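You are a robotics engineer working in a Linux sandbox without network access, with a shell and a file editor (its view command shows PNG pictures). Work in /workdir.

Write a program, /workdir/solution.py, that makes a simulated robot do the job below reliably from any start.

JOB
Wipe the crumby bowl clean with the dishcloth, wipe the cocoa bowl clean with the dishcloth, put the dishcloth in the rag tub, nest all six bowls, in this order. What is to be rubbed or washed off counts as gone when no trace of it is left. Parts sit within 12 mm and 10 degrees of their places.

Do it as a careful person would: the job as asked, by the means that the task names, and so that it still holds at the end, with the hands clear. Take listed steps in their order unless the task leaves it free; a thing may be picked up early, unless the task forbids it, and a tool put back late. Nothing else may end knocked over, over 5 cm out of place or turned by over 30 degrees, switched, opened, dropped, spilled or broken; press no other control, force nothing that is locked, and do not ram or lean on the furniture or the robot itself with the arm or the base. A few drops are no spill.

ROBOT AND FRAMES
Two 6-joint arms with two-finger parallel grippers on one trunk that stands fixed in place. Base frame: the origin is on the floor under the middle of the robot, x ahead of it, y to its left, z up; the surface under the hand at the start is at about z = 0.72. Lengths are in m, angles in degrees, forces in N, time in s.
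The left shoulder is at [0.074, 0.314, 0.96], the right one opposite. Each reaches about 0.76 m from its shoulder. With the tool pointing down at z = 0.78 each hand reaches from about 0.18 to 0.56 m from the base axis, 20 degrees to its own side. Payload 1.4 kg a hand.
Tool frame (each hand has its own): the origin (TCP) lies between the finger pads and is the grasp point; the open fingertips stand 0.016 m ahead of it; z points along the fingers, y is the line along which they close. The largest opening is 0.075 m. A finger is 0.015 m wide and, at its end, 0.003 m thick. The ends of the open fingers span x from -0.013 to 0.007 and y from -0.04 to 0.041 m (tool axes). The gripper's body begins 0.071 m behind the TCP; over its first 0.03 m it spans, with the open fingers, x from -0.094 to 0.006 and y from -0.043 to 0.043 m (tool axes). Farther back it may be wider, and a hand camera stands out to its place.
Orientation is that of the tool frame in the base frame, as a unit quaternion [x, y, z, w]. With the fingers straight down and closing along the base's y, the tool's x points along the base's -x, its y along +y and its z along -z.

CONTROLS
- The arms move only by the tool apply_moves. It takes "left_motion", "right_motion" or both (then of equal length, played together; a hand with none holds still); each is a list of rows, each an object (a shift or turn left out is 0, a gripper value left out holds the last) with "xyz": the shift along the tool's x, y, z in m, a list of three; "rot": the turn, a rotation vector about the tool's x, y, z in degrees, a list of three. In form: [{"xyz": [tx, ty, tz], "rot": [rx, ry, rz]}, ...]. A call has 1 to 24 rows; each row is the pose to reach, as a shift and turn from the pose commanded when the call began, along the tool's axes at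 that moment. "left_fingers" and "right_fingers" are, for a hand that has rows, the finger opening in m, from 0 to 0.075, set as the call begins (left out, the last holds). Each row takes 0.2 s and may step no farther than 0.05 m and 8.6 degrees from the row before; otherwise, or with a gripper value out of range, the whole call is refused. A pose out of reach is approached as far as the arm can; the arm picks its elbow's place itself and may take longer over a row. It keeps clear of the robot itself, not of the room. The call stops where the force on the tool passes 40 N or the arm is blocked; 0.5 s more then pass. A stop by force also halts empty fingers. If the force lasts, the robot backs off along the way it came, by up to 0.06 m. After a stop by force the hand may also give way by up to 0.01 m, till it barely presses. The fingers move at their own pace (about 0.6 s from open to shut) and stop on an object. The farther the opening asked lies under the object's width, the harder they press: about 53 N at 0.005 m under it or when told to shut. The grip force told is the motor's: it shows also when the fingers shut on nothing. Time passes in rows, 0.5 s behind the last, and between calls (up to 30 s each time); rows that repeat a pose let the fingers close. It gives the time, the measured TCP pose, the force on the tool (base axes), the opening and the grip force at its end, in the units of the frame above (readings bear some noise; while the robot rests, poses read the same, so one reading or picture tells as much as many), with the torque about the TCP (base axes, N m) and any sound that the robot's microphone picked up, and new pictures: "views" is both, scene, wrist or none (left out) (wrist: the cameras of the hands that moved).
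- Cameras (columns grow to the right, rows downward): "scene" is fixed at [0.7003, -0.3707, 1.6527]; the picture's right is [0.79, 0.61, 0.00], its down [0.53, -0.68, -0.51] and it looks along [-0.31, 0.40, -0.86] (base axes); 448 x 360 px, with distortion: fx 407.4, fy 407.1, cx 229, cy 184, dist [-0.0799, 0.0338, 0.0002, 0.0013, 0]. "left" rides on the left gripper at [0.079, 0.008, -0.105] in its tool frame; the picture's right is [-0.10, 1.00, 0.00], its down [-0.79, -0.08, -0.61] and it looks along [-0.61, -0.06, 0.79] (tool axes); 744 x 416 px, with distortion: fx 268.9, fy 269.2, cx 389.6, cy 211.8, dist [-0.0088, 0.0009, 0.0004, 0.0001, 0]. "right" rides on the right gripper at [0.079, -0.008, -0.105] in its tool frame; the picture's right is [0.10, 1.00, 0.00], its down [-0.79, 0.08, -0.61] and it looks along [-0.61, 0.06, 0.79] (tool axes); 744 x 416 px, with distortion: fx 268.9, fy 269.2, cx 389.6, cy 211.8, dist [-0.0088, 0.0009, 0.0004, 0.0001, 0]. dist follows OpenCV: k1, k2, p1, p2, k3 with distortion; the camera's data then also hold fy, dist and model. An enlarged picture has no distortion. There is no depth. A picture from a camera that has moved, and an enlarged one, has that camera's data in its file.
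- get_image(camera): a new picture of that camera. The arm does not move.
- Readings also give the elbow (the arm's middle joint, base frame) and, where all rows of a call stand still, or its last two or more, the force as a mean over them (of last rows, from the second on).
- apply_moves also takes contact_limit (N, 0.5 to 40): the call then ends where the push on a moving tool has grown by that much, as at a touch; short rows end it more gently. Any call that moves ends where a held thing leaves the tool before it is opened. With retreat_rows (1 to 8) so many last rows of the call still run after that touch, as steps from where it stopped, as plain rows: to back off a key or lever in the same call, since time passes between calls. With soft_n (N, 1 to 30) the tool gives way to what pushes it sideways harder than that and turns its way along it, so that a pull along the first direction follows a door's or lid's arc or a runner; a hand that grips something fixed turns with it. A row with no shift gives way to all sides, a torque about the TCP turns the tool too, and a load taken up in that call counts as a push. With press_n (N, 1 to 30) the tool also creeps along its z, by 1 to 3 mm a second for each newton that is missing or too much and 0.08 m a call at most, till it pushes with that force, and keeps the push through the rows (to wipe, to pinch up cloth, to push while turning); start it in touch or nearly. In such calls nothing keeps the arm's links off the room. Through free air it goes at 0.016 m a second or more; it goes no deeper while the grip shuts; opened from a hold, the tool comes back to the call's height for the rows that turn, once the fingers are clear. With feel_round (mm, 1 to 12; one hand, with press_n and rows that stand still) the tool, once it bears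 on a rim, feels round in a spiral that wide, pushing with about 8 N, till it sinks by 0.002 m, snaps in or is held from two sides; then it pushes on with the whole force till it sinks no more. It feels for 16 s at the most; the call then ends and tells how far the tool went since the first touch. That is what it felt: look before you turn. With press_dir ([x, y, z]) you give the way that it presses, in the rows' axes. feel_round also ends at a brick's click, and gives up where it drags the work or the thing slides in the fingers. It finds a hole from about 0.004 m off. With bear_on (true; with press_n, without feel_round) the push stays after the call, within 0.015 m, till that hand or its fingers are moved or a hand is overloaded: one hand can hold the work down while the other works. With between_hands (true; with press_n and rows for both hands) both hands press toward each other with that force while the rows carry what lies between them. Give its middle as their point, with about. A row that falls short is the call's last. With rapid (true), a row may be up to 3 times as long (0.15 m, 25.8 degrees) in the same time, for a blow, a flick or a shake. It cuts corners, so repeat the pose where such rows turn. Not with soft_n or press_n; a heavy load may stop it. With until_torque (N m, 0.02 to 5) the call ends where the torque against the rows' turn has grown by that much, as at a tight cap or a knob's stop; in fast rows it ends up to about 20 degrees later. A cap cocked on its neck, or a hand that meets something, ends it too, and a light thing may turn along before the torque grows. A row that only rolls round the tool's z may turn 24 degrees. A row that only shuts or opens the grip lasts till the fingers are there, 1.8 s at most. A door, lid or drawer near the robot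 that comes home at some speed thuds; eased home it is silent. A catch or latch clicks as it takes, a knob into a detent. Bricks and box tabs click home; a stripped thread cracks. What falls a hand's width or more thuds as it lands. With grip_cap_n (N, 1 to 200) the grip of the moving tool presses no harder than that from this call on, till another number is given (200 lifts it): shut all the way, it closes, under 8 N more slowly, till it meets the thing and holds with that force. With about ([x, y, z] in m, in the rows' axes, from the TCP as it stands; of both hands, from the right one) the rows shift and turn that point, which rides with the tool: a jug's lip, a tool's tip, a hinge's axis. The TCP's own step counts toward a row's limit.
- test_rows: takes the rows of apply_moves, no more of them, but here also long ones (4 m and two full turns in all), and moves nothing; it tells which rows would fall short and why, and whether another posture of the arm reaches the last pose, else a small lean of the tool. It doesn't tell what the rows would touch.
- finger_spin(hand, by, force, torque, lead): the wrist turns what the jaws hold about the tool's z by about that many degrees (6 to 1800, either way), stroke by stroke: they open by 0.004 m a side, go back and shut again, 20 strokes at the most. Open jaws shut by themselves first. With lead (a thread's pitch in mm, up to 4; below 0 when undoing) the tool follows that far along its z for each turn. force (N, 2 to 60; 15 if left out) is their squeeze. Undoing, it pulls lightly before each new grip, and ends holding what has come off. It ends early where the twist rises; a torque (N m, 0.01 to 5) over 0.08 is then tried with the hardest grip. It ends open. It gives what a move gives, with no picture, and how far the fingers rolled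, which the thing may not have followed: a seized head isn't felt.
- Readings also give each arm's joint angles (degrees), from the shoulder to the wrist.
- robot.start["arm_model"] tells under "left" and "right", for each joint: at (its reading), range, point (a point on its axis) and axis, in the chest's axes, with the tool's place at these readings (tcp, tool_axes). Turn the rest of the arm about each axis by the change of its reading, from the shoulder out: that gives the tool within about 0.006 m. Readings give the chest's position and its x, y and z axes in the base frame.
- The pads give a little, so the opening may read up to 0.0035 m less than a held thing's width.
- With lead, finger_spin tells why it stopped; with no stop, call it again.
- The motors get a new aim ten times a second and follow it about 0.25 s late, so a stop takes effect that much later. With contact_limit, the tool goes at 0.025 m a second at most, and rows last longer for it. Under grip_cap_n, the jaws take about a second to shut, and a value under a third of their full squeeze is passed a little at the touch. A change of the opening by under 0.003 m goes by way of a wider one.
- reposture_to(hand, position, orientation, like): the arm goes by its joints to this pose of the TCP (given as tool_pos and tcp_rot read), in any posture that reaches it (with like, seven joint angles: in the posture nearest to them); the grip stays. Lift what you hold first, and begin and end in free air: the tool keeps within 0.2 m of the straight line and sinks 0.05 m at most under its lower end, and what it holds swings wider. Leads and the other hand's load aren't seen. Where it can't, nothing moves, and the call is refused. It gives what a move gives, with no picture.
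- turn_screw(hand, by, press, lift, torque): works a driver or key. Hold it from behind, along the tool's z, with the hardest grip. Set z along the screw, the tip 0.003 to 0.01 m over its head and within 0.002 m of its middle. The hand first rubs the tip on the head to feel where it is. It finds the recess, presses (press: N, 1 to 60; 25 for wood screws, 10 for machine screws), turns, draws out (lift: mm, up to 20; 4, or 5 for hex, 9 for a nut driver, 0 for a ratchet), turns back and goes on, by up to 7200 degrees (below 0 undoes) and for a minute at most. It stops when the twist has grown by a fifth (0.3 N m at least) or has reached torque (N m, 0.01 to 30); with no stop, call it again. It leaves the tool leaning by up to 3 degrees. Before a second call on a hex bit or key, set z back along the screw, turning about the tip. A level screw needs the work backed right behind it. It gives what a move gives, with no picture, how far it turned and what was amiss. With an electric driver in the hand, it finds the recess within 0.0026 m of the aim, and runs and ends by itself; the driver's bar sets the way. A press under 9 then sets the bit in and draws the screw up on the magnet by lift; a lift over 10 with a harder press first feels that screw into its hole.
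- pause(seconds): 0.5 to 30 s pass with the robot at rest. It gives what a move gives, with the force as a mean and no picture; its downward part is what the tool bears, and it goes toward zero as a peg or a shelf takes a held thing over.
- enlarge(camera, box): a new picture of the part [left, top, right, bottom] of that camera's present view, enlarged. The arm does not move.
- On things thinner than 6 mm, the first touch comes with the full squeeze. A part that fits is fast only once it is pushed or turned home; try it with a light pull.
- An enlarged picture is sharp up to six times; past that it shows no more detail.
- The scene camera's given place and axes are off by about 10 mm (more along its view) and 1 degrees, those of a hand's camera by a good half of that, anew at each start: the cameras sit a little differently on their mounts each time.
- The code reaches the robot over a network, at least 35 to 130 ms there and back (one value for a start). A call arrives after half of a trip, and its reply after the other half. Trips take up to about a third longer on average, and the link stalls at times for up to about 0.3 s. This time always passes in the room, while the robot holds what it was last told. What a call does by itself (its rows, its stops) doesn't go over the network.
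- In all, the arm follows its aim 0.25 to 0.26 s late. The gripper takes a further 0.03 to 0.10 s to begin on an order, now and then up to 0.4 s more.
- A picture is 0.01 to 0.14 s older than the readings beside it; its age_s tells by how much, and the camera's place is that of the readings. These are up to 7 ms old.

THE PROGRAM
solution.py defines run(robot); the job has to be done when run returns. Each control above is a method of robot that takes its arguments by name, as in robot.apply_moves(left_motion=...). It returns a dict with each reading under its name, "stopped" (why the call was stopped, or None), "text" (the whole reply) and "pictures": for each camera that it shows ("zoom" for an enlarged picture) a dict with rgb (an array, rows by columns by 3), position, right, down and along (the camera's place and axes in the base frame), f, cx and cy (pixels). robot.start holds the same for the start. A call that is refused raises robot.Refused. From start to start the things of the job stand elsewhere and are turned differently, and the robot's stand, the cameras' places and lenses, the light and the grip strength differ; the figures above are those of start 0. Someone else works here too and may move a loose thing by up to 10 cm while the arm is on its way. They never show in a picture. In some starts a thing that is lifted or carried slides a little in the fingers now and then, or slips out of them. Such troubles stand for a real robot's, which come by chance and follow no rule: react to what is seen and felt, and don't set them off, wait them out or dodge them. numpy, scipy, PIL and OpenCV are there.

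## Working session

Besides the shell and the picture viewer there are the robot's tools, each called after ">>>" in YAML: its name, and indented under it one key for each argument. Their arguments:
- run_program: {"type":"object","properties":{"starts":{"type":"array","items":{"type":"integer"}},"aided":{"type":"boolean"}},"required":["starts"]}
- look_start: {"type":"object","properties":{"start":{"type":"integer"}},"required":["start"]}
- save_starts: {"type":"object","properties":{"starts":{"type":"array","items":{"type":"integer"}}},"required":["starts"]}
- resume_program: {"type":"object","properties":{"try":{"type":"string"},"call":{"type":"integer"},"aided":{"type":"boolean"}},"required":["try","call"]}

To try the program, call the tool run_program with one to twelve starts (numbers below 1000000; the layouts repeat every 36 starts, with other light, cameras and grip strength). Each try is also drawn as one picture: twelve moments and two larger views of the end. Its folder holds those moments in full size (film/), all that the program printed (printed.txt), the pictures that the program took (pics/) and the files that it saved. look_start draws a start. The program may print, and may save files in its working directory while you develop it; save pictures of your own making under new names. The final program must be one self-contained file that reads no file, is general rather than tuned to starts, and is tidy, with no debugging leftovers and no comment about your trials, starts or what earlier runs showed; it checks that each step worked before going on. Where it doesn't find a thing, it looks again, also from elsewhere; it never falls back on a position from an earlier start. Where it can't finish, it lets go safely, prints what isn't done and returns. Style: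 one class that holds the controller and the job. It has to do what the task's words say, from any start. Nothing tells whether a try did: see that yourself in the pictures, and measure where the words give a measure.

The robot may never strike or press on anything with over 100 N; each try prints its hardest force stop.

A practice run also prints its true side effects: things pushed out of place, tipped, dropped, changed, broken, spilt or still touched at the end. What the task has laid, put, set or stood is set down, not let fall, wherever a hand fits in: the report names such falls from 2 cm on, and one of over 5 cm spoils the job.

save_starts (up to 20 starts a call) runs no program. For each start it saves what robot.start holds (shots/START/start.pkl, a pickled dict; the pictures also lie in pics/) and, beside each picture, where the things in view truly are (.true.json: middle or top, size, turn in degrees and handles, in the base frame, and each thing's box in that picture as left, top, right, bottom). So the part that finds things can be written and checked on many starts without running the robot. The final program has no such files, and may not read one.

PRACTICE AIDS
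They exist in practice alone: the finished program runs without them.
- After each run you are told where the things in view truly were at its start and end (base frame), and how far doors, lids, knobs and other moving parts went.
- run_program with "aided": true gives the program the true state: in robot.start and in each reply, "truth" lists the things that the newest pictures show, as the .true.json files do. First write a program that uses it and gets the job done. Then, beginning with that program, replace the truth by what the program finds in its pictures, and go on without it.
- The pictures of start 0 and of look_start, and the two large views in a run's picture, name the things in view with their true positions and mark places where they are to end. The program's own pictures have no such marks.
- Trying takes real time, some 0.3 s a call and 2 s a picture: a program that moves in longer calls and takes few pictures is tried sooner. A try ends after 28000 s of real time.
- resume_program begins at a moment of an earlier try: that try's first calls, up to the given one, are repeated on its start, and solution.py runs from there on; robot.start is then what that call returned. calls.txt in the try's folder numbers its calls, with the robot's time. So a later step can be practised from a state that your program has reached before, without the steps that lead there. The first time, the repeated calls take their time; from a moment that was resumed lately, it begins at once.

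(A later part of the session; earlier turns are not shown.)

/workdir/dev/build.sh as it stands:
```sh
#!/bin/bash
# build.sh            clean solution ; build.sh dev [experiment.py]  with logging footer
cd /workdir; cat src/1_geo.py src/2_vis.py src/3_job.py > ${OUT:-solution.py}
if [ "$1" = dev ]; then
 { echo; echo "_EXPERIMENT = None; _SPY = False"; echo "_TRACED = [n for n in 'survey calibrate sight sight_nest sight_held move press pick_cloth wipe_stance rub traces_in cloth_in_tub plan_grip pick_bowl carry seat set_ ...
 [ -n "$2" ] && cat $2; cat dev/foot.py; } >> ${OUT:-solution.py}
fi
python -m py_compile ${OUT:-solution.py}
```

View /workdir/dev/a.png

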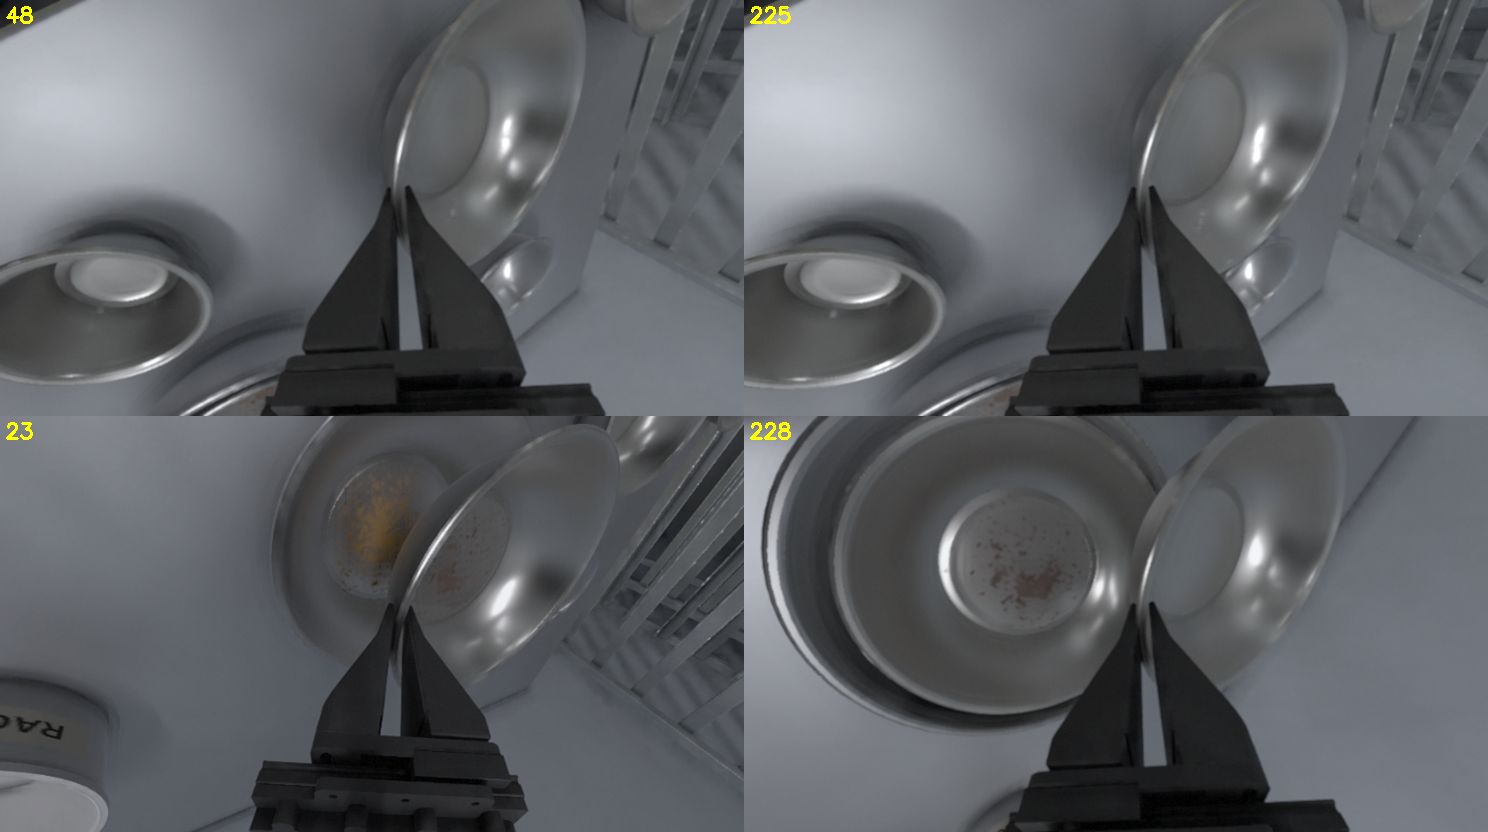

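```bash
cd /workdir; cat dev/t7.py | head -60; for s in 5 23; do echo == $s; grep -v " move \| seat_pose\| let_go\|transfer\| seat \|pick_bowl" runs/009_start$s/dbg.txt | cut -c1-200 | sed 's/ prep bowl//' | head -130; done
```

```text
"""score separation on survey pictures"""
import sys,re,time; sys.path.insert(0,'dev')
from unwrap import *
import fake
def allviews(run):
    L=load(run); M={}
    for line in open(f'runs/{run}/dbg.txt'):
        m=re.match(r'\S+ \S+ calibrate (\w+) -> None (.*)',line)
        if m: M[m[1]]=np.array(eval(m[2]))/1000
    for n,(nm,k,r) in enumerate(L):
        if nm=='get_image':
            h=next(iter(r['pictures']))
            if h=='scene': continue
            def mk(r=r,h=h,op=0.075):
                v=S.make_view(pic(r)); u,_,w=np.linalg.svd(v.axes.T@A[h]); R=u@w
                v.pivot=v.eye-R@[.079,.008*(1 if h=='left' else -1),-.105]; v.eye=v.pivot+R@M[h]; v.R=R; S.hide_gripper(v,(v.pivot,R),op); return v
            yield n,mk
if __name__=='__main__':
    out=[]; t0=time.process_time(); nv=0
    for s,last in ((0,10),(2,28),(10,10),(17,10)):
        T=fake.truth(s)
        for n,mk in allviews(f'008_start{s}'):
            if n>last: break
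            v=mk(); nv+=1
            for name in S.VESSELS:
                for f in S.find_rims(v,S.lone_rim(name),S.level(v.eye+0.15*v.axes[2])+S.UP*S.rim_height(name),0.32):
                    d={o:S.apart(f.centre,T[o]) for o in S.VESSELS}; o=min(d,key=d.get)
                    kind=1 if d[name]<0.04 else 2 if d[o]<S.RADIUS[o]+.03 else 0
                    out.append((kind,f.score,f.support,f.sharp,f.surprise,f.seen,S.whiteness(v,f),S.VESSELS.index(name),S.VESSELS.index(o),d[name],s,n,S.apart(f.centre,v.eye)/(v.eye[2]-f.centre[2])))
    print((time.process_time()-t0)/nv); np.save('/tmp/sc.npy',np.array(out))
== 5
5-5 t5 calibrate right -> None [80.884, -7.023, -107.821]
10-10 t20 calibrate left -> None [71.114, 4.353, -102.373]
0-19 t55 survey -> True rag[-4, -6] dis[4, -5] cru[-7, -2] coc[1, -5] lar[3, 1] tin[-9, 0] med[-2, 2] sma[6, -8]
19-19 t55 plan_grip cocoa bowl -> (right, 4.451, -1, 0.524) 
21-21 t68 sight cocoa bowl -> fit[334.1, -111.4, 772.0] tilt[-1.4, -0.1] s0.86 v0.80 err[2.1, -1.4, -0.0]
23-23 t70 sight cocoa bowl -> fit[334.2, -110.6, 772.7] tilt[-1.3, -0.5] s0.84 v0.76 err[2.2, -0.6, 0.7]
25-25 t71 sight cocoa bowl -> fit[333.0, -110.3, 773.5] tilt[-0.9, -0.4] s0.85 v0.73 err[1.0, -0.3, 1.5]
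28-28 t74 sight_held right 0.020 -> True c[-0.7, 79.7, 53.6] flare 32.4 pitch -5.3 w0.0069
28-29 t78 carry right -> True 
31-31 t79 sight_held right 0.010 -> True c[-2.6, 77.8, 52.3] flare 32.9 pitch -5.8 w0.0069
31-31 t79 sight_nest -> fit[465.3, 91.4, 780.2] tilt[-2.4, -0.5] s0.76 v0.35 err[2.3, 1.4, 2.7]
33-33 t81 sight_held right 0.006 -> True c[-1.7, 77.8, 52.0] flare 33.0 pitch -5.1 w0.0069
35-35 t83 sight_held right 0.006 -> True c[-1.0, 79.5, 56.7] flare 32.1 pitch -6.3 w0.0069
37-37 t85 sight_held right 0.006 -> True c[-0.7, 79.9, 57.5] flare 32.5 pitch -6.0 w0.0069
37-43 t91 set_down right -> None TRUE [0.462, 0.089] [1, 0, -1]t0
45-45 t93 read_nest -> [-2, -3] TRUE [0.462, 0.089] [1, 0, -1]t0
43-45 t93 check_nest right -> None lag [0.14, 0.73, 0.42, 0.44, 0.57, 0.39] [0.21, 0.56, 0.68, 0.39, 0.53, 0.44]
45-45 t93 plan_grip large -> (left, 4.712, -1, 0.489) 
48-48 t98 sight large -> fit[323.8, 325.1, 771.7] tilt[-2.0, -0.9] s0.86 v0.75 err[5.8, -0.9, 3.7]
50-50 t100 sight large -> fit[322.7, 325.0, 772.9] tilt[-1.3, -0.6] s0.90 v0.65 err[4.7, -1.0, 4.9]
52-52 t101 sight large -> fit[322.1, 326.5, 771.7] tilt[-1.6, -0.7] s0.83 v0.62 err[4.1, 0.5, 3.7]
56-56 t105 sight_held left 0.020 -> True c[-4.0, 67.9, 54.2] flare 32.7 pitch -0.5 w0.0069
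56-57 t109 carry left -> True 
59-59 t111 sight_held left 0.010 -> True c[-3.8, 65.4, 48.6] flare 34.2 pitch -0.2 w0.0069
59-59 t111 sight_nest -> fit[470.1, 96.1, 782.6] tilt[0.3, -1.0] s0.80 v0.38 err[8.1, 7.1, 5.1]
61-61 t113 sight_held left 0.006 -> True c[-3.5, 65.2, 48.4] flare 34.6 pitch -0.3 w0.0068
63-63 t115 sight_held left 0.006 -> True c[-3.6, 64.7, 47.8] flare 34.8 pitch -0.6 w0.0068
65-65 t117 sight_held left 0.006 -> True c[-3.3, 64.3, 46.4] flare 35.1 pitch -0.7 w0.0068
65-71 t123 set_down left -> None TRUE [0.462, 0.089] [1, -1, -1]t0 [4, -1, -1]t0
73-73 t126 read_nest -> [-1, 1] [2, 1] TRUE [0.462, 0.089] [1, -1, -1]t0 [4, -1, -1]t0
71-73 t126 check_nest left -> None lag [0.19, 0.84, 0.51, 0.41, 0.57, 0.46] [0.24, 0.52, 0.6, 0.39, 0.53, 0.5]
73-73 t126 plan_grip medium -> (left, 3.665, -1, 0.436) 
75-75 t130 sight medium -> fit[515.7, 346.8, 760.8] tilt[-1.3, 1.3] s0.76 v0.91 err[0.7, -0.2, -3.2]
77-77 t132 sight medium -> fit[517.3, 344.4, 762.7] tilt[-1.4, 0.5] s0.67 v0.85 err[2.3, -2.6, -1.3]
79-79 t133 sight medium -> fit[517.9, 346.2, 762.2] tilt[-1.1, 0.8] s0.69 v0.75 err[2.9, -0.8, -1.8]
82-82 t136 sight_held left 0.020 -> True c[-4.4, 59.5, 27.7] flare 22.5 pitch -3.1 w0.0061
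82-83 t140 carry left -> True 
85-85 t141 sight_held left 0.010 -> True c[-4.4, 59.9, 29.3] flare 22.9 pitch -3.0 w0.0061
85-85 t141 sight_nest -> fit[464.0, 84.0, 775.5] tilt[-0.4, 2.6] s0.75 v0.39 err[2.0, -5.0, -2.0]
87-87 t143 sight_held left 0.006 -> True c[-4.6, 59.0, 28.3] flare 23.1 pitch -3.3 w0.006
89-89 t146 sight_held left 0.006 -> False c[-4.6, 59.0, 28.3] flare 23.1 pitch -3.3 w0.006
91-91 t147 sight_held left 0.006 -> True c[-3.6, 58.2, 26.2] flare 24.0 pitch -4.1 w0.006
91-98 t154 set_down left -> None TRUE [0.462, 0.089] [1, -1, -1]t0 [2, -1, -1]t0 [5, 0, -1]t0
100-100 t157 read_nest -> [0, 1] [0, 0] [3, 1] TRUE [0.462, 0.089] [1, -1, -1]t0 [2, -1, -1]t0 [5, 0, -1]t0
98-100 t157 check_nest left -> None lag [0.2, 0.92, 0.43, 0.49, 0.59, 0.39] [0.24, 0.52, 0.6, 0.39, 0.53, 0.5]
100-100 t157 plan_grip small -> (left, 3.927, 1, 0.367) 
103-103 t167 sight small -> fit[367.6, 504.5, 758.0] tilt[-1.0, -1.9] s0.65 v0.93 err[-2.4, -2.5, -0.5]
105-105 t168 sight small -> fit[367.7, 503.1, 756.4] tilt[-1.4, -2.4] s0.73 v0.84 err[-2.3, -3.9, -2.1]
107-107 t170 sight small -> fit[367.5, 503.1, 757.4] tilt[-0.9, -2.9] s0.66 v0.82 err[-2.5, -3.9, -1.1]
110-110 t172 sight_held left 0.020 -> True c[-3.7, -48.3, 20.8] flare 18.7 pitch -2.0 w0.0072
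110-111 t177 carry left -> True 
113-113 t179 sight_held left 0.010 -> True c[-4.7, -50.7, 25.7] flare 18.1 pitch -0.5 w0.0072
113-113 t179 sight_nest -> fit[464.6, 87.2, 778.0] tilt[-1.3, 0.2] s0.84 v0.43 err[2.6, -1.8, 0.5]
115-115 t181 sight_held left 0.006 -> True c[-3.9, -50.5, 24.1] flare 18.9 pitch -1.0 w0.0072
117-117 t183 sight_held left 0.006 -> True c[-4.3, -50.5, 24.1] flare 18.4 pitch -1.5 w0.0072
119-119 t185 sight_held left 0.006 -> False c[-4.3, -50.5, 24.1] flare 18.4 pitch -1.5 w0.0072
119-128 t193 set_down left -> None TRUE [0.462, 0.089] [1, -1, -1]t0 [1, 0, -1]t0 [-2, 5, -1]t0 [0, 1, -1]t0
130-130 t195 read_nest -> [-2, -1] [-3, 0] [-5, 5] [-3, 0] TRUE [0.462, 0.089] [1, -1, -1]t0 [1, 0, -1]t0 [-2, 5, -1]t0 [0, 1, -1]t0
128-130 t195 check_nest left -> None lag [0.2, 0.76, 0.45, 0.57, 0.59, 0.45] [0.24, 0.52, 0.6, 0.39, 0.53, 0.5]
130-130 t195 plan_grip tiny -> (left, 1.309, 1, 0.297) 
132-132 t201 sight tiny -> fit[293.9, 90.2, 750.9] tilt[-0.7, 1.6] s0.92 v0.96 err[-0.1, -1.8, -3.1]
134-134 t202 sight tiny -> fit[294.0, 90.5, 752.4] tilt[-1.3, 0.6] s0.92 v0.83 err[-0.0, -1.5, -1.6]
136-136 t204 sight tiny -> fit[293.9, 89.7, 753.5] tilt[-2.4, 1.1] s0.74 v0.80 err[-0.1, -2.3, -0.5]
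139-139 t207 sight_held left 0.020 -> True c[-4.8, -35.0, 13.1] flare 18.8 pitch -2.7 w0.007
139-140 t210 carry left -> True 
142-142 t211 sight_held left 0.010 -> True c[-3.2, -34.9, 12.1] flare 19.6 pitch -3.6 w0.0068
142-142 t211 sight_nest -> fit[465.9, 90.9, 779.2] tilt[0.9, 1.8] s0.79 v0.50 err[3.9, 1.9, 1.7]
144-144 t213 sight_held left 0.006 -> True c[-4.9, -37.5, 17.3] flare 19.4 pitch -2.6 w0.0068
146-146 t215 sight_held left 0.006 -> True c[-4.8, -37.4, 17.3] flare 19.3 pitch -1.7 w0.0068
148-148 t217 sight_held left 0.006 -> True c[-5.5, -39.1, 19.1] flare 20.7 pitch -0.9 w0.0068
148-156 t225 set_down left -> None TRUE [0.462, 0.089] [1, -1, -1]t0 [1, 0, -1]t0 [-1, 5, -1]t0 [3, 7, -1]t0 [2, 8, -1]t0
158-158 t226 read_nest -> [2, -1] [-2, -13] [6, -10] TRUE [0.462, 0.089] [1, -1, -1]t0 [1, 0, -1]t0 [-1, 5, -1]t0 [3, 7, -1]t0 [2, 8, -1]t0
160-160 t229 read_nest -> [2, 0] [0, 5] [4, -3] TRUE [0.462, 0.089] [1, -1, -1]t0 [1, 0, -1]t0 [-1, 5, -1]t0 [3, 7, -1]t0 [2, 8, -1]t0
156-160 t229 check_nest left -> None lag [0.19, 0.9, 0.53, 0.49, 0.54, 0.54] [0.24, 0.52, 0.6, 0.39, 0.53, 0.5]
160-160 t229 plan_grip small -> (left, 1.571, 1, 0.367) 
162-162 t231 sight small -> None 
165-165 t236 sight small -> None 
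165-201 t324 survey -> False rag[-4, -6] dis[-1, -3] cru[-6, -1] coc[31, 15] lar[31, 14] tin[0, -8] med[33, 9] sma[1, -5]
cpu 119
== 23
5-5 t7 calibrate right -> None [83.415, -4.753, -108.362]
10-10 t22 calibrate left -> None [84.381, 10.696, -105.328]
0-10 t22 survey -> True tin[-18, 2] dis[5, -7] coc[-5, -3] cru[-9, 1] rag[-3, 5] lar[-10, -1] med[6, -9] sma[7, -4]
10-10 t22 plan_grip cocoa bowl -> (right, 4.974, -1, 0.524) 
13-13 t37 sight cocoa bowl -> fit[276.1, -111.0, 769.5] tilt[0.5, 1.7] s0.85 v0.83 err[-5.9, -1.0, -2.5]
15-15 t38 sight cocoa bowl -> fit[276.3, -110.7, 768.4] tilt[0.5, 2.0] s0.83 v0.85 err[-5.7, -0.7, -3.6]
17-17 t40 sight cocoa bowl -> fit[277.9, -109.6, 768.3] tilt[0.4, 2.0] s0.85 v0.80 err[-4.1, 0.4, -3.7]
21-21 t44 sight_held right 0.020 -> True c[-7.6, 77.0, 48.4] flare 32.7 pitch -4.1 w0.0059
21-22 t48 carry right -> True 
24-24 t50 sight_held right 0.010 -> False c[-7.6, 77.0, 48.4] flare 32.7 pitch -4.1 w0.0043
24-24 t50 sight_nest -> None 
26-26 t53 sight_held right 0.010 -> False c[-7.6, 77.0, 48.4] flare 32.7 pitch -4.1 w0.0025
26-26 t53 sight_nest -> None 
28-28 t56 sight_held right 0.010 -> False c[-7.6, 77.0, 48.4] flare 32.7 pitch -4.1 w0.0025
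28-28 t56 sight_nest -> None 
28-29 t60 carry right -> True 
31-31 t61 sight_held right 0.010 -> False c[-7.6, 77.0, 48.4] flare 32.7 pitch -4.1 w0.0025
31-31 t61 sight_nest -> None 
33-33 t65 sight_held right 0.010 -> False c[-7.6, 77.0, 48.4] flare 32.7 pitch -4.1 w0.0025
33-33 t65 sight_nest -> None 
35-35 t68 sight_held right 0.010 -> False c[-7.6, 77.0, 48.4] flare 32.7 pitch -4.1 w0.0025
35-35 t68 sight_nest -> None 
35-36 t72 carry right -> True 
38-38 t73 sight_held right 0.010 -> False c[-7.6, 77.0, 48.4] flare 32.7 pitch -4.1 w0.0025
38-38 t73 sight_nest -> None 
40-40 t76 sight_held right 0.010 -> False c[-7.6, 77.0, 48.4] flare 32.7 pitch -4.1 w0.0025
40-40 t76 sight_nest -> None 
42-42 t79 sight_held right 0.010 -> False c[-7.6, 77.0, 48.4] flare 32.7 pitch -4.1 w0.002
42-42 t79 sight_nest -> None 
42-43 t83 carry right -> True 
45-45 t85 sight_held right 0.010 -> False c[-7.6, 77.0, 48.4] flare 32.7 pitch -4.1 w0.0022
45-45 t85 sight_nest -> fit[385.3, 226.0, 775.0] tilt[-0.9, 1.9] s0.47 v0.28 err[-104.7, -117.0, -2.5]
46 !! stopped in row 1 (right hand): the held thing left the tool; the commanded pose is now the measured one
45-46 t88 carry right -> False 
46-58 t103 set_down right -> None TRUE [0.492, 0.348] 
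45-58 t103 put_aside right -> None 
58-58 t103 plan_grip cocoa bowl -> (left, 3.403, -1, 0.524) 
61-61 t109 sight cocoa bowl -> None 
64-64 t114 sight cocoa bowl -> None 
64-73 t136 survey -> True tin[-15, 7] dis[6, -6] coc[-5, 2] cru[3, -3] rag[-3, 6] lar[-9, 11] med[10, -7] sma[10, -2]
64-73 t136 search cocoa bowl -> None 
62-73 t136 relocate left cocoa bowl -> None 
73-73 t136 plan_grip cocoa bowl -> (left, 3.927, -1, 0.524) 
76-76 t150 sight cocoa bowl -> fit[397.6, 163.1, 772.3] tilt[-3.1, -2.4] s0.76 v0.80 err[8.6, 0.1, 0.3]
78-78 t151 sight cocoa bowl -> fit[398.7, 167.5, 774.3] tilt[-2.3, -3.0] s0.71 v0.66 err[9.7, 4.5, 2.3]
80-80 t153 sight cocoa bowl -> fit[397.1, 166.7, 773.3] tilt[-2.4, -3.0] s0.73 v0.66 err[8.1, 3.7, 1.3]
84-84 t157 sight_held left 0.020 -> True c[-8.3, 77.7, 46.6] flare 32.1 pitch -2.7 w0.0067
84-85 t160 carry left -> True 
87-87 t162 sight_held left 0.010 -> True c[-10.1, 76.7, 49.8] flare 33.4 pitch -1.5 w0.0053
87-87 t162 sight_nest -> fit[493.0, 351.3, 772.6] tilt[-1.1, -2.1] s0.80 v0.38 err[1.0, 3.3, -4.9]
89-89 t164 sight_held left 0.006 -> True c[-9.5, 76.5, 48.9] flare 33.3 pitch -1.5 w0.0053
91-91 t166 sight_held left 0.006 -> True c[-9.7, 76.5, 48.6] flare 33.3 pitch -1.4 w0.0053
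93-93 t168 sight_held left 0.006 -> True c[-9.5, 77.1, 49.1] flare 33.2 pitch -1.4 w0.0053
93-99 t173 set_down left -> None TRUE [0.49, 0.348] [2, 4, -1]t0
101-101 t176 read_nest -> [2, 6] TRUE [0.49, 0.348] [2, 4, -1]t0
99-101 t176 check_nest left -> None lag [0.31, 0.87, 0.58, 0.42, 0.56, 0.51] [0.12, 0.64, 0.51, 0.34, 0.47, 0.43]
101-101 t176 plan_grip large -> (left, 5.236, -1, 0.489) 
103-103 t181 sight large -> fit[253.4, 297.1, 775.3] tilt[0.5, -4.8] s0.80 v0.92 err[3.4, 4.1, 7.3]
105-105 t183 sight large -> fit[252.7, 296.9, 773.8] tilt[0.1, -4.3] s0.81 v0.77 err[2.7, 3.9, 5.8]
107-107 t185 sight large -> fit[251.2, 296.5, 774.7] tilt[0.3, -4.3] s0.75 v0.76 err[1.2, 3.5, 6.7]
110-110 t187 sight_held left 0.020 -> True c[-6.1, 70.1, 48.1] flare 31.2 pitch -2.1 w0.007
110-111 t191 carry left -> True 
113-113 t193 sight_held left 0.010 -> True c[-5.6, 66.2, 41.6] flare 32.2 pitch -2.9 w0.007
113-113 t193 sight_nest -> fit[491.8, 348.2, 779.0] tilt[-1.3, -3.3] s0.72 v0.45 err[1.8, 0.2, 1.5]
115-115 t195 sight_held left 0.006 -> True c[-5.4, 65.9, 41.4] flare 32.5 pitch -2.9 w0.0068
117-117 t197 sight_held left 0.006 -> True c[-5.6, 66.5, 41.7] flare 32.4 pitch -2.7 w0.0068
119-119 t199 sight_held left 0.006 -> True c[-5.4, 66.4, 42.7] flare 32.6 pitch -2.7 w0.0068
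119-126 t206 set_down left -> None TRUE [0.49, 0.348] [1, 0, -1]t0 [4, 2, -1]t0
128-128 t209 read_nest -> [0, 1] [2, 4] TRUE [0.49, 0.348] [1, 0, -1]t0 [4, 2, -1]t0
126-128 t209 check_nest left -> None lag [0.28, 0.91, 0.67, 0.46, 0.57, 0.61] [0.12, 0.64, 0.51, 0.34, 0.47, 0.43]
128-128 t209 plan_grip medium -> (left, 3.403, 1, 0.436) 
131-131 t217 sight medium -> fit[572.3, 493.9, 756.5] tilt[0.6, -1.0] s0.51 v0.95 err[-2.7, -2.1, -7.5]
133-133 t218 sight medium -> None 
134-134 t220 plan_grip medium -> (left, 3.403, 1, 0.436) 
136-136 t221 sight medium -> fit[572.5, 491.2, 755.3] tilt[0.2, -0.7] s0.54 v1.00 err[-2.5, -4.8, -8.7]
138-138 t223 sight medium -> None 
139-139 t224 plan_grip medium -> (left, 3.403, 1, 0.436) 
141-141 t225 sight medium -> fit[572.6, 491.1, 755.7] tilt[-0.1, -0.9] s0.52 v0.97 err[-2.4, -4.9, -8.3]
143-143 t227 sight medium -> None 
144-144 t228 plan_grip medium -> (left, 3.403, 1, 0.436) 
146-146 t230 sight medium -> fit[571.6, 490.6, 754.7] tilt[-0.6, -0.8] s0.50 v1.00 err[-3.4, -5.4, -9.3]
148-148 t231 sight medium -> None 
149-149 t233 plan_grip medium -> (left, 3.403, 1, 0.436) 
151-151 t234 sight medium -> fit[571.4, 492.5, 754.6] tilt[0.2, -0.3] s0.51 v0.98 err[-3.6, -3.5, -9.4]
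153-153 t236 sight medium -> None 
154-154 t237 plan_grip medium -> (left, 3.403, 1, 0.436) 
156-156 t238 sight medium -> fit[572.4, 491.8, 755.6] tilt[0.4, -0.8] s0.48 v0.97 err[-2.6, -4.2, -8.4]
158-158 t240 sight medium -> None 
159-159 t241 plan_grip medium -> (left, 3.403, 1, 0.436) 
161-161 t243 sight medium -> fit[571.5, 491.0, 754.5] tilt[-0.1, -0.4] s0.53 v1.00 err[-3.5, -5.0, -9.5]
163-163 t244 sight medium -> None 
164-164 t246 plan_grip medium -> (left, 3.403, 1, 0.436) 
166-166 t247 sight medium -> fit[571.9, 491.2, 754.7] tilt[-0.3, -0.6] s0.52 v0.98 err[-3.1, -4.8, -9.3]
168-168 t248 sight medium -> None 
169-169 t250 plan_grip medium -> (left, 3.403, 1, 0.436) 
171-171 t251 sight medium -> fit[572.2, 492.4, 756.1] tilt[0.3, -0.9] s0.53 v1.00 err[-2.8, -3.6, -7.9]
173-173 t253 sight medium -> None 
174-174 t254 plan_grip medium -> (left, 3.403, 1, 0.436) 
176-176 t256 sight medium -> fit[571.4, 490.9, 754.5] tilt[-0.4, -0.4] s0.51 v0.97 err[-3.6, -5.1, -9.5]
178-178 t257 sight medium -> None 
cpu 79
```

```bash
cd /workdir; python dev/rl.py 009_start23 2 21 24 26 45 131 133; sed -n 18,50p runs/009_start23/dbg.txt | cut -c1-200
```

```text
17-18 t41 move right -> True err[1.6, 1.0, 0.6] z0.7692 w0.038 
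19-20 t44 move right -> True err[2.6, -3.2, -3.3] z0.7917 w0.0059 
21-21 t44 sight_held right 0.020 -> True c[-7.6, 77.0, 48.4] flare 32.7 pitch -4.1 w0.0059
10-21 t44 pick_bowl cocoa bowl -> right 
21-22 t48 move right -> True err[-5.3, -3.5, 5.8] z0.8552 w0.0043 
21-22 t48 carry right -> True 
22-23 t50 move right -> True err[3.2, -0.6, 3.5] z0.8587 w0.0043 
24-24 t50 sight_held right 0.010 -> False c[-7.6, 77.0, 48.4] flare 32.7 pitch -4.1 w0.0043
24-24 t50 sight_nest -> None 
24-25 t53 move right -> True err[0.8, 3.1, -14.0] z0.8912 w0.0025 
26-26 t53 sight_held right 0.010 -> False c[-7.6, 77.0, 48.4] flare 32.7 pitch -4.1 w0.0025
26-26 t53 sight_nest -> None 
26-27 t56 move right -> True err[1.1, -0.2, -2.2] z0.903 w0.0025 
28-28 t56 sight_held right 0.010 -> False c[-7.6, 77.0, 48.4] flare 32.7 pitch -4.1 w0.0025
28-28 t56 sight_nest -> None 
22-28 t56 seat right -> False 
28-29 t60 move right -> True err[-0.7, 6.6, 29.5] z0.8789 w0.0025 
28-29 t60 carry right -> True 
29-30 t61 move right -> True err[1.4, -0.9, 1.7] z0.8806 w0.0025 
31-31 t61 sight_held right 0.010 -> False c[-7.6, 77.0, 48.4] flare 32.7 pitch -4.1 w0.0025
31-31 t61 sight_nest -> None 
31-32 t65 move right -> True err[-5.4, -3.0, -27.8] z0.9011 w0.0025 
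33-33 t65 sight_held right 0.010 -> False c[-7.6, 77.0, 48.4] flare 32.7 pitch -4.1 w0.0025
33-33 t65 sight_nest -> None 
33-34 t68 move right -> True err[4.1, -2.9, 1.2] z0.9301 w0.0025 
35-35 t68 sight_held right 0.010 -> False c[-7.6, 77.0, 48.4] flare 32.7 pitch -4.1 w0.0025
35-35 t68 sight_nest -> None 
29-35 t68 seat right -> False 
35-36 t72 move right -> True err[0.5, 8.9, 29.7] z0.8791 w0.0025 
35-36 t72 carry right -> True 
36-37 t73 move right -> True err[-1.1, 0.5, 2.2] z0.8813 w0.0025 
38-38 t73 sight_held right 0.010 -> False c[-7.6, 77.0, 48.4] flare 32.7 pitch -4.1 w0.0025
38-38 t73 sight_nest -> None 
```

View /workdir/dev/a.png

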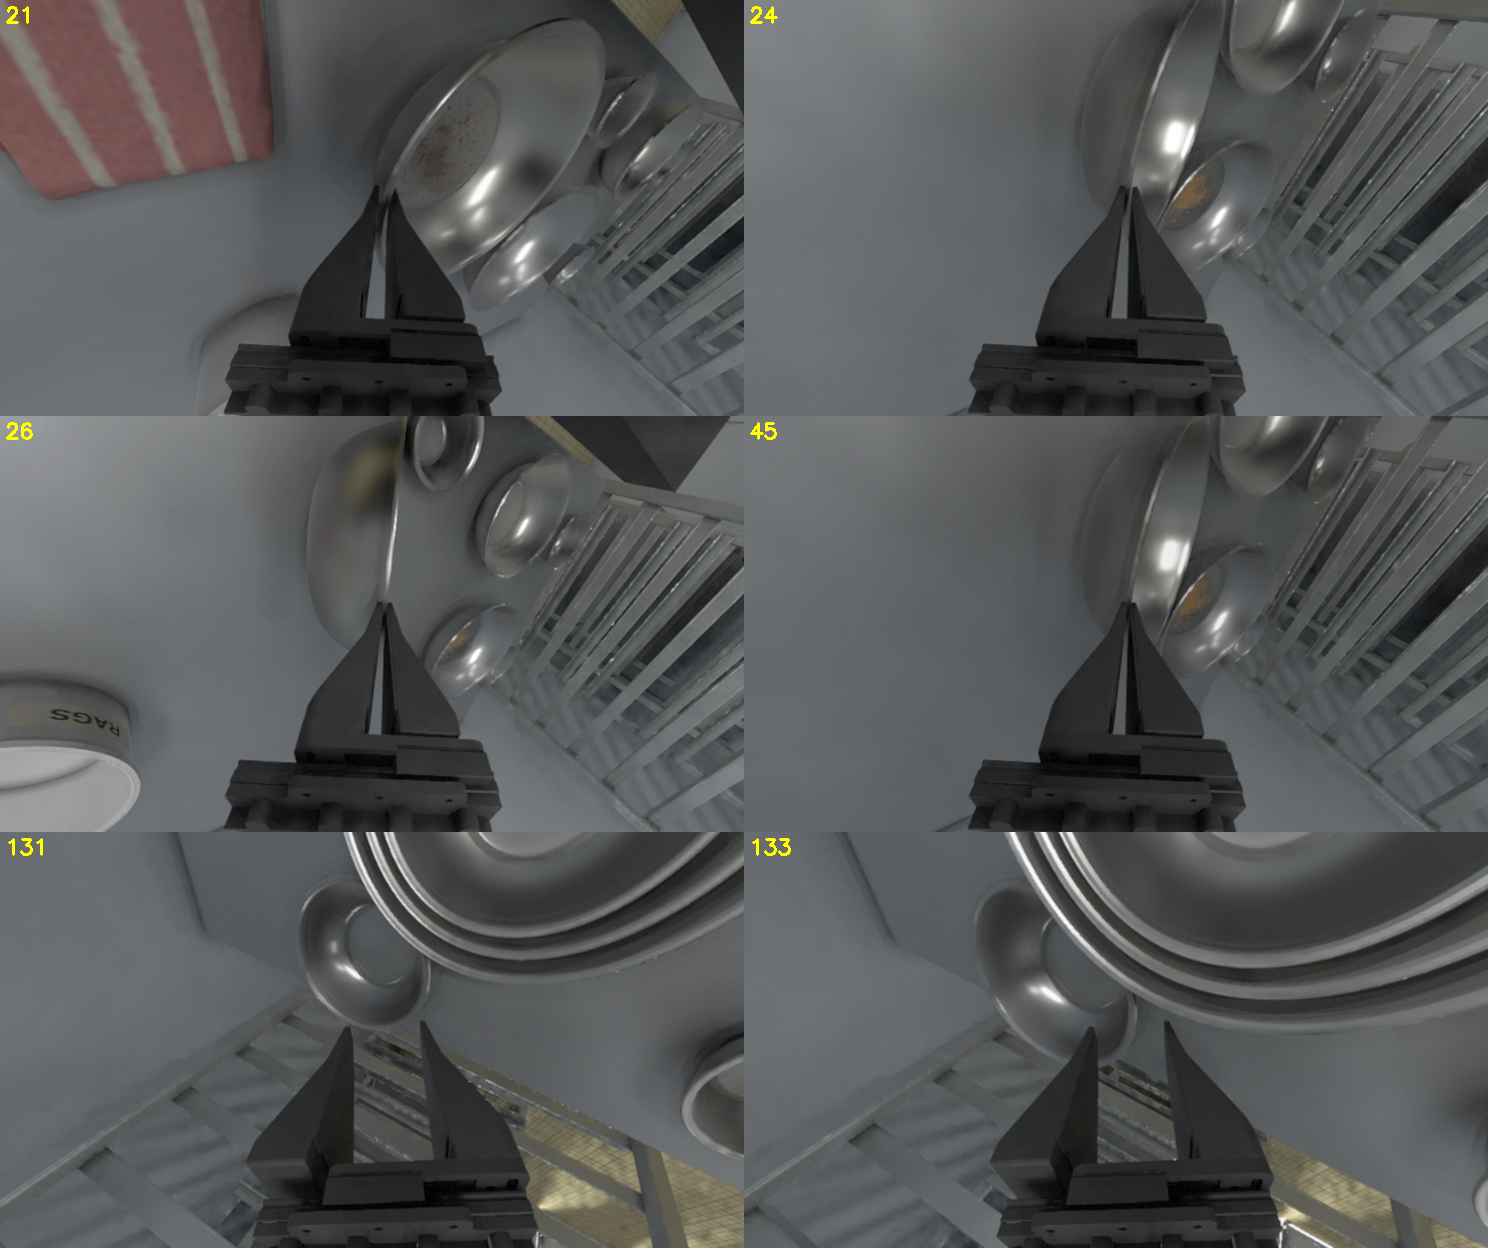

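```bash
cd /workdir; grep -v "seat_pose\| let_go\|transfer\| seat \|pick_bowl\| carry " runs/009_start2/dbg.txt | cut -c1-170 | sed 's/ prep bowl//' | sed -n 1,150p | grep -v "^[0-9]-[0-9]* t[0-9]* move"
```

```text
5-5 t4 calibrate right -> None [83.616, -6.145, -115.196]
10-10 t19 calibrate left -> None [70.601, 8.479, -104.709]
10-11 t33 move left -> True err[-3.0, -2.4, -4.2] z0.9958 w0.075 
12-13 t35 move left -> True err[1.0, 0.3, -2.7] z0.9773 w0.075 
14-15 t49 move left -> True err[0.8, -0.7, 4.3] z0.9843 w0.075 
15-16 t52 move right -> True err[1.2, -2.9, 1.2] z1.0012 w0.0748 
17-18 t55 move right -> True err[-0.2, 0.4, 0.9] z0.9809 w0.0748 
0-19 t55 survey -> True lar[-2, -1] dis[25, -5] coc[10, 14] tin[-11, 1] rag[-5, 2] sma[7, -1] cru[-7, 13] med[-3, -10]
19-19 t55 plan_grip cocoa bowl -> (right, 3.927, -1, 0.524) 
19-20 t68 move right -> True err[1.5, -1.1, -1.7] z0.8639 w0.0379 
21-21 t68 sight cocoa bowl -> fit[418.1, -238.7, 769.7] tilt[1.6, 3.5] s0.80 v0.83 err[-2.9, -7.7, -2.3]
21-22 t69 move right -> True err[0.5, 0.5, 2.2] z0.802 w0.0379 
23-23 t69 sight cocoa bowl -> fit[417.0, -239.5, 772.6] tilt[2.2, 2.8] s0.68 v0.81 err[-4.0, -8.5, 0.6]
23-24 t71 move right -> True err[-2.3, 1.0, -1.0] z0.7719 w0.0379 
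25-25 t71 sight cocoa bowl -> fit[418.4, -235.6, 772.3] tilt[2.1, 3.2] s0.73 v0.76 err[-2.6, -4.6, 0.3]
25-26 t72 move right -> True err[-1.4, 0.4, -0.4] z0.7722 w0.0379 
27-28 t75 move right -> True err[-3.6, -2.6, -6.0] z0.7918 w0.0066 
29-29 t75 sight_held right 0.020 -> True c[-2.0, 76.9, 52.3] flare 34.0 pitch -0.8 w0.0066
29-30 t79 move right -> True err[-2.4, -6.6, -2.0] z0.8493 w0.0065 
30-31 t81 move right -> True err[1.1, -0.0, 3.7] z0.8574 w0.0065 
32-32 t81 sight_held right 0.010 -> True c[-2.6, 77.1, 55.7] flare 34.2 pitch -0.5 w0.0065
32-32 t81 sight_nest -> fit[576.6, 17.1, 780.3] tilt[1.6, 3.8] s0.64 v0.34 err[2.6, 13.1, 2.8]
32-33 t83 move right -> True err[-8.0, -0.8, -19.3] z0.8347 w0.0065 
34-34 t83 sight_held right 0.006 -> True c[-2.7, 77.6, 56.2] flare 33.9 pitch -0.2 w0.0065
34-35 t84 move right -> True err[4.7, 4.5, 15.8] z0.825 w0.0065 
36-36 t84 sight_held right 0.006 -> True c[-2.9, 76.5, 54.8] flare 34.2 pitch -0.8 w0.0065
36-37 t86 move right -> True err[6.2, 3.5, 8.5] z0.8007 w0.0065 
38-38 t86 sight_held right 0.006 -> True c[-1.7, 76.4, 54.4] flare 34.6 pitch -0.7 w0.0065
38-39 t88 move right -> True err[5.0, 3.7, 8.8] z0.792 w0.0065 
39-40 t89 move right -> True err[4.6, 3.6, 3.9] z0.7919 w0.0065 
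40-41 t90 move right -> True err[2.1, 1.2, 1.6] z0.7895 w0.0065 
41-42 t91 move right -> True err[2.2, 1.9, 3.2] z0.7887 w0.0065 
42-43 t92 move right -> True err[1.9, 0.8, 3.3] z0.788 w0.0065 
43-44 t93 move right -> True err[1.6, 2.4, 4.2] z0.7882 w0.0065 
44-45 t94 move right -> True err[1.9, 1.1, 3.7] z0.7879 w0.0065 
47-48 t98 move right -> True err[-3.5, -0.6, -8.9] z0.8394 w0.0155 
38-49 t98 set_down right -> None TRUE [0.571, 0.0] [6, 2, -1]t0
49-50 t99 move right -> True err[0.7, -0.8, 7.2] z0.9057 w0.075 
51-51 t99 read_nest -> [4, -1] TRUE [0.571, 0.0] [6, 2, -1]t0
49-51 t99 check_nest right -> None lag [0.19, 0.75, 0.51, 0.58, 0.55, 0.45] [0.23, 0.73, 0.39, 0.36, 0.56, 0.3]
51-51 t99 plan_grip large -> (left, 2.618, 1, 0.489) 
51-52 t103 move right -> True err[1.8, -0.1, 1.2] z0.9812 w0.075 
52-53 t106 move left -> True err[1.0, 1.5, -1.8] z0.8615 w0.0379 
54-54 t106 sight large -> fit[443.9, 185.8, 772.7] tilt[-0.5, 4.1] s0.79 v0.88 err[-1.1, -0.2, 4.7]
54-55 t108 move left -> True err[1.5, 1.1, -0.9] z0.8028 w0.0379 
56-56 t108 sight large -> fit[441.6, 180.9, 773.2] tilt[-2.1, 4.7] s0.74 v0.71 err[-3.4, -5.1, 5.2]
56-57 t109 move left -> True err[0.5, -2.0, 0.5] z0.7748 w0.0379 
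58-58 t109 sight large -> fit[442.6, 180.0, 774.0] tilt[-1.8, 4.6] s0.59 v0.82 err[-2.4, -6.0, 6.0]
59-60 t112 move left -> True err[-10.9, 0.8, -6.4] z0.7948 w0.0062 
61-61 t112 sight_held left 0.020 -> False c[-0.0, -68.4, 37.6] flare 28.0 pitch -0.0 w0.0062
61-62 t114 move left -> True err[15.3, -2.9, 12.0] z0.7851 w0.0061 
62-63 t116 move left -> True err[10.7, -1.3, 5.2] z0.7863 w0.0061 
63-64 t117 move left -> True err[10.4, -1.2, 4.0] z0.7863 w0.0061 
64-65 t119 move left -> True err[10.4, -1.3, 3.9] z0.7862 w0.0061 
65-66 t120 move left -> True err[10.1, -1.6, 4.4] z0.7866 w0.0061 
66-67 t122 move left -> True err[9.8, -1.2, 3.8] z0.7864 w0.0061 
67-68 t123 move left -> True err[10.0, -0.6, 4.2] z0.7866 w0.0062 
70-71 t126 move left -> True err[-2.8, -0.6, -3.2] z0.8465 w0.0152 
61-72 t126 set_down left -> None TRUE [0.571, 0.0] [6, 2, -1]t0
61-72 t126 put_aside left -> None 
72-72 t126 plan_grip large -> (left, 2.618, 1, 0.489) 
72-73 t129 move left -> True err[2.6, 1.4, 0.8] z0.8641 w0.038 
74-74 t129 sight large -> fit[436.4, 178.8, 774.3] tilt[-1.8, 4.9] s0.83 v0.79 err[-2.6, -3.2, 6.3]
74-75 t130 move left -> True err[-2.7, 1.8, -1.7] z0.8036 w0.038 
76-76 t130 sight large -> fit[436.7, 175.6, 774.2] tilt[-1.8, 4.6] s0.70 v0.76 err[-2.3, -6.4, 6.2]
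76-77 t132 move left -> True err[0.9, -1.7, 0.3] z0.7756 w0.038 
78-78 t132 sight large -> fit[437.5, 175.0, 774.3] tilt[-2.0, 4.8] s0.59 v0.77 err[-1.5, -7.0, 6.3]
79-80 t135 move left -> True err[-8.2, 0.9, -5.6] z0.7955 w0.0057 
81-81 t135 sight_held left 0.020 -> True c[4.0, -58.0, 39.0] flare 32.0 pitch -1.1 w0.0057
81-82 t139 move left -> True err[10.3, -4.0, 31.1] z0.8805 w0.0024 
82-83 t140 move left -> True err[-1.0, -2.3, 1.1] z0.8816 w0.0024 
84-84 t140 sight_held left 0.010 -> False c[4.0, -58.0, 39.0] flare 32.0 pitch -1.1 w0.0024
84-84 t140 sight_nest -> None 
84-85 t144 move left -> True err[-6.8, 5.7, -32.5] z0.898 w0.0024 
86-86 t144 sight_held left 0.010 -> False c[4.0, -58.0, 39.0] flare 32.0 pitch -1.1 w0.0024
86-86 t144 sight_nest -> None 
86-87 t148 move left -> True err[-0.8, 1.7, -1.0] z0.9295 w0.0024 
88-88 t148 sight_held left 0.010 -> False c[4.0, -58.0, 39.0] flare 32.0 pitch -1.1 w0.0024
88-88 t148 sight_nest -> None 
88-89 t152 move left -> True err[-1.8, 1.6, 2.0] z0.9325 w0.0024 
90-90 t152 sight_held left 0.010 -> False c[4.0, -58.0, 39.0] flare 32.0 pitch -1.1 w0.0024
90-90 t152 sight_nest -> None 
90-91 t156 move left -> True err[12.2, -18.2, 27.8] z0.8772 w0.0024 
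91-92 t157 move left -> True err[2.0, 9.5, 3.8] z0.881 w0.0024 
93-93 t157 sight_held left 0.010 -> False c[4.0, -58.0, 39.0] flare 32.0 pitch -1.1 w0.0024
93-93 t157 sight_nest -> None 
93-94 t161 move left -> True err[-8.9, 5.3, -34.0] z0.8932 w0.0023 
95-95 t161 sight_held left 0.010 -> False c[4.0, -58.0, 39.0] flare 32.0 pitch -1.1 w0.0023
95-95 t161 sight_nest -> None 
95-96 t165 move left -> True err[-3.2, 0.8, -1.1] z0.9261 w0.0023 
97-97 t165 sight_held left 0.010 -> False c[4.0, -58.0, 39.0] flare 32.0 pitch -1.1 w0.0023
97-97 t165 sight_nest -> None 
97-98 t168 move left -> True err[0.1, 0.7, 4.1] z0.9313 w0.0023 
99-99 t168 sight_held left 0.010 -> False c[4.0, -58.0, 39.0] flare 32.0 pitch -1.1 w0.0023
99-99 t168 sight_nest -> None 
99-100 t172 move left -> True err[14.9, -18.2, 27.0] z0.8764 w0.0024 
100-101 t174 move left -> True err[-0.3, 9.4, 3.5] z0.8799 w0.0024 
102-102 t174 sight_held left 0.010 -> False c[4.0, -58.0, 39.0] flare 32.0 pitch -1.1 w0.0024
102-102 t174 sight_nest -> None 
102-103 t178 move left -> True err[-8.3, 3.9, -40.6] z0.8858 w0.0021 
104-104 t178 sight_held left 0.010 -> False c[4.0, -58.0, 39.0] flare 32.0 pitch -1.1 w0.0021
104-104 t178 sight_nest -> None 
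104-105 t182 move left -> True err[-3.0, 2.3, 4.1] z0.9305 w0.0021 
106-106 t182 sight_held left 0.010 -> False c[4.0, -58.0, 39.0] flare 32.0 pitch -1.1 w0.0021
106-106 t182 sight_nest -> None 
106-107 t185 move left -> True err[-0.7, 1.3, 1.7] z0.9281 w0.0021 
108-108 t185 sight_held left 0.010 -> False c[4.0, -58.0, 39.0] flare 32.0 pitch -1.1 w0.0021
108-108 t185 sight_nest -> None 
108-109 t190 move left -> True err[12.2, -18.7, 26.7] z0.8761 w0.0021 
109-110 t191 move left -> True err[4.3, 9.1, 3.5] z0.8796 w0.0021 
111-111 t191 sight_held left 0.010 -> False c[4.0, -58.0, 39.0] flare 32.0 pitch -1.1 w0.0021
111-111 t191 sight_nest -> None 
111-112 t195 move left -> True err[-11.0, 4.8, -35.9] z0.8902 w0.002 
113-113 t195 sight_held left 0.010 -> False c[4.0, -58.0, 39.0] flare 32.0 pitch -1.1 w0.002
113-113 t195 sight_nest -> None 
113-114 t199 move left -> True err[0.9, 2.0, 1.4] z0.9275 w0.002 
115-115 t199 sight_held left 0.010 -> False c[4.0, -58.0, 39.0] flare 32.0 pitch -1.1 w0.002
115-115 t199 sight_nest -> None 
115-116 t202 move left -> True err[-4.3, -1.3, 2.6] z0.9287 w0.002 
117-117 t202 sight_held left 0.010 -> False c[4.0, -58.0, 39.0] flare 32.0 pitch -1.1 w0.002
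117-117 t202 sight_nest -> None 
117-118 t208 move left -> True err[22.2, -15.0, 15.3] z0.8647 w0.0022 
119 !! stopped in row 7 (left hand): the held thing left the tool; the commanded pose is now the measured one
118-119 t210 move left -> False err[-7.0, 0.7, 26.5] z0.8009 w0.0001 
119-120 t211 move left -> True err[-0.3, 0.8, 1.4] z0.7983 w0.0001 
120-121 t212 move left -> True err[-0.2, 1.1, 0.8] z0.7951 w0.0001 
121-122 t213 move left -> True err[0.8, 0.2, 2.2] z0.7933 w0.0001 
122-123 t214 move left -> True err[-0.0, 0.2, 2.1] z0.7914 w0.0001 
123-124 t215 move left -> True err[1.3, 0.2, 1.6] z0.789 w0.0001 
124-125 t216 move left -> True err[0.9, 0.2, 1.4] z0.7864 w0.0001 
127-128 t220 move left -> True err[-1.5, -0.6, -0.9] z0.8475 w0.0102 
118-129 t220 set_down left -> None TRUE [0.742, -0.116] [-2, 6, -1]t0
117-129 t220 put_aside left -> None 
129-129 t220 plan_grip large -> (left, 2.618, 1, 0.489) 
129-130 t221 move left -> True err[1.2, 1.6, 1.6] z0.8649 w0.0379 
131-131 t221 sight large -> fit[448.4, 140.9, 773.9] tilt[-1.4, 4.9] s0.75 v0.73 err[-4.6, -6.1, 5.9]
131-132 t223 move left -> True err[1.1, -0.4, 0.6] z0.8053 w0.0379 
133-133 t223 sight large -> fit[451.5, 138.2, 774.3] tilt[-0.9, 5.0] s0.62 v0.72 err[-1.5, -8.8, 6.3]
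133-134 t225 move left -> True err[0.5, -0.7, 1.0] z0.7764 w0.0379 
135-135 t225 sight large -> None 
135-136 t227 move left -> True err[-0.5, 0.9, -1.7] z0.8661 w0.0379 
136-136 t227 plan_grip large -> (left, 3.142, -1, 0.489) 
136-138 t233 move left -> True err[-0.9, 0.3, -1.0] z0.8623 w0.0379 
139-139 t233 sight large -> fit[448.5, 124.5, 777.7] tilt[0.8, 4.2] s0.72 v0.88 err[-4.5, -22.5, 9.7]
```

```bash
cd /workdir; python dev/rl.py 009_start2 2 76 78 61 81 84 29
```

```text
(no output)
```

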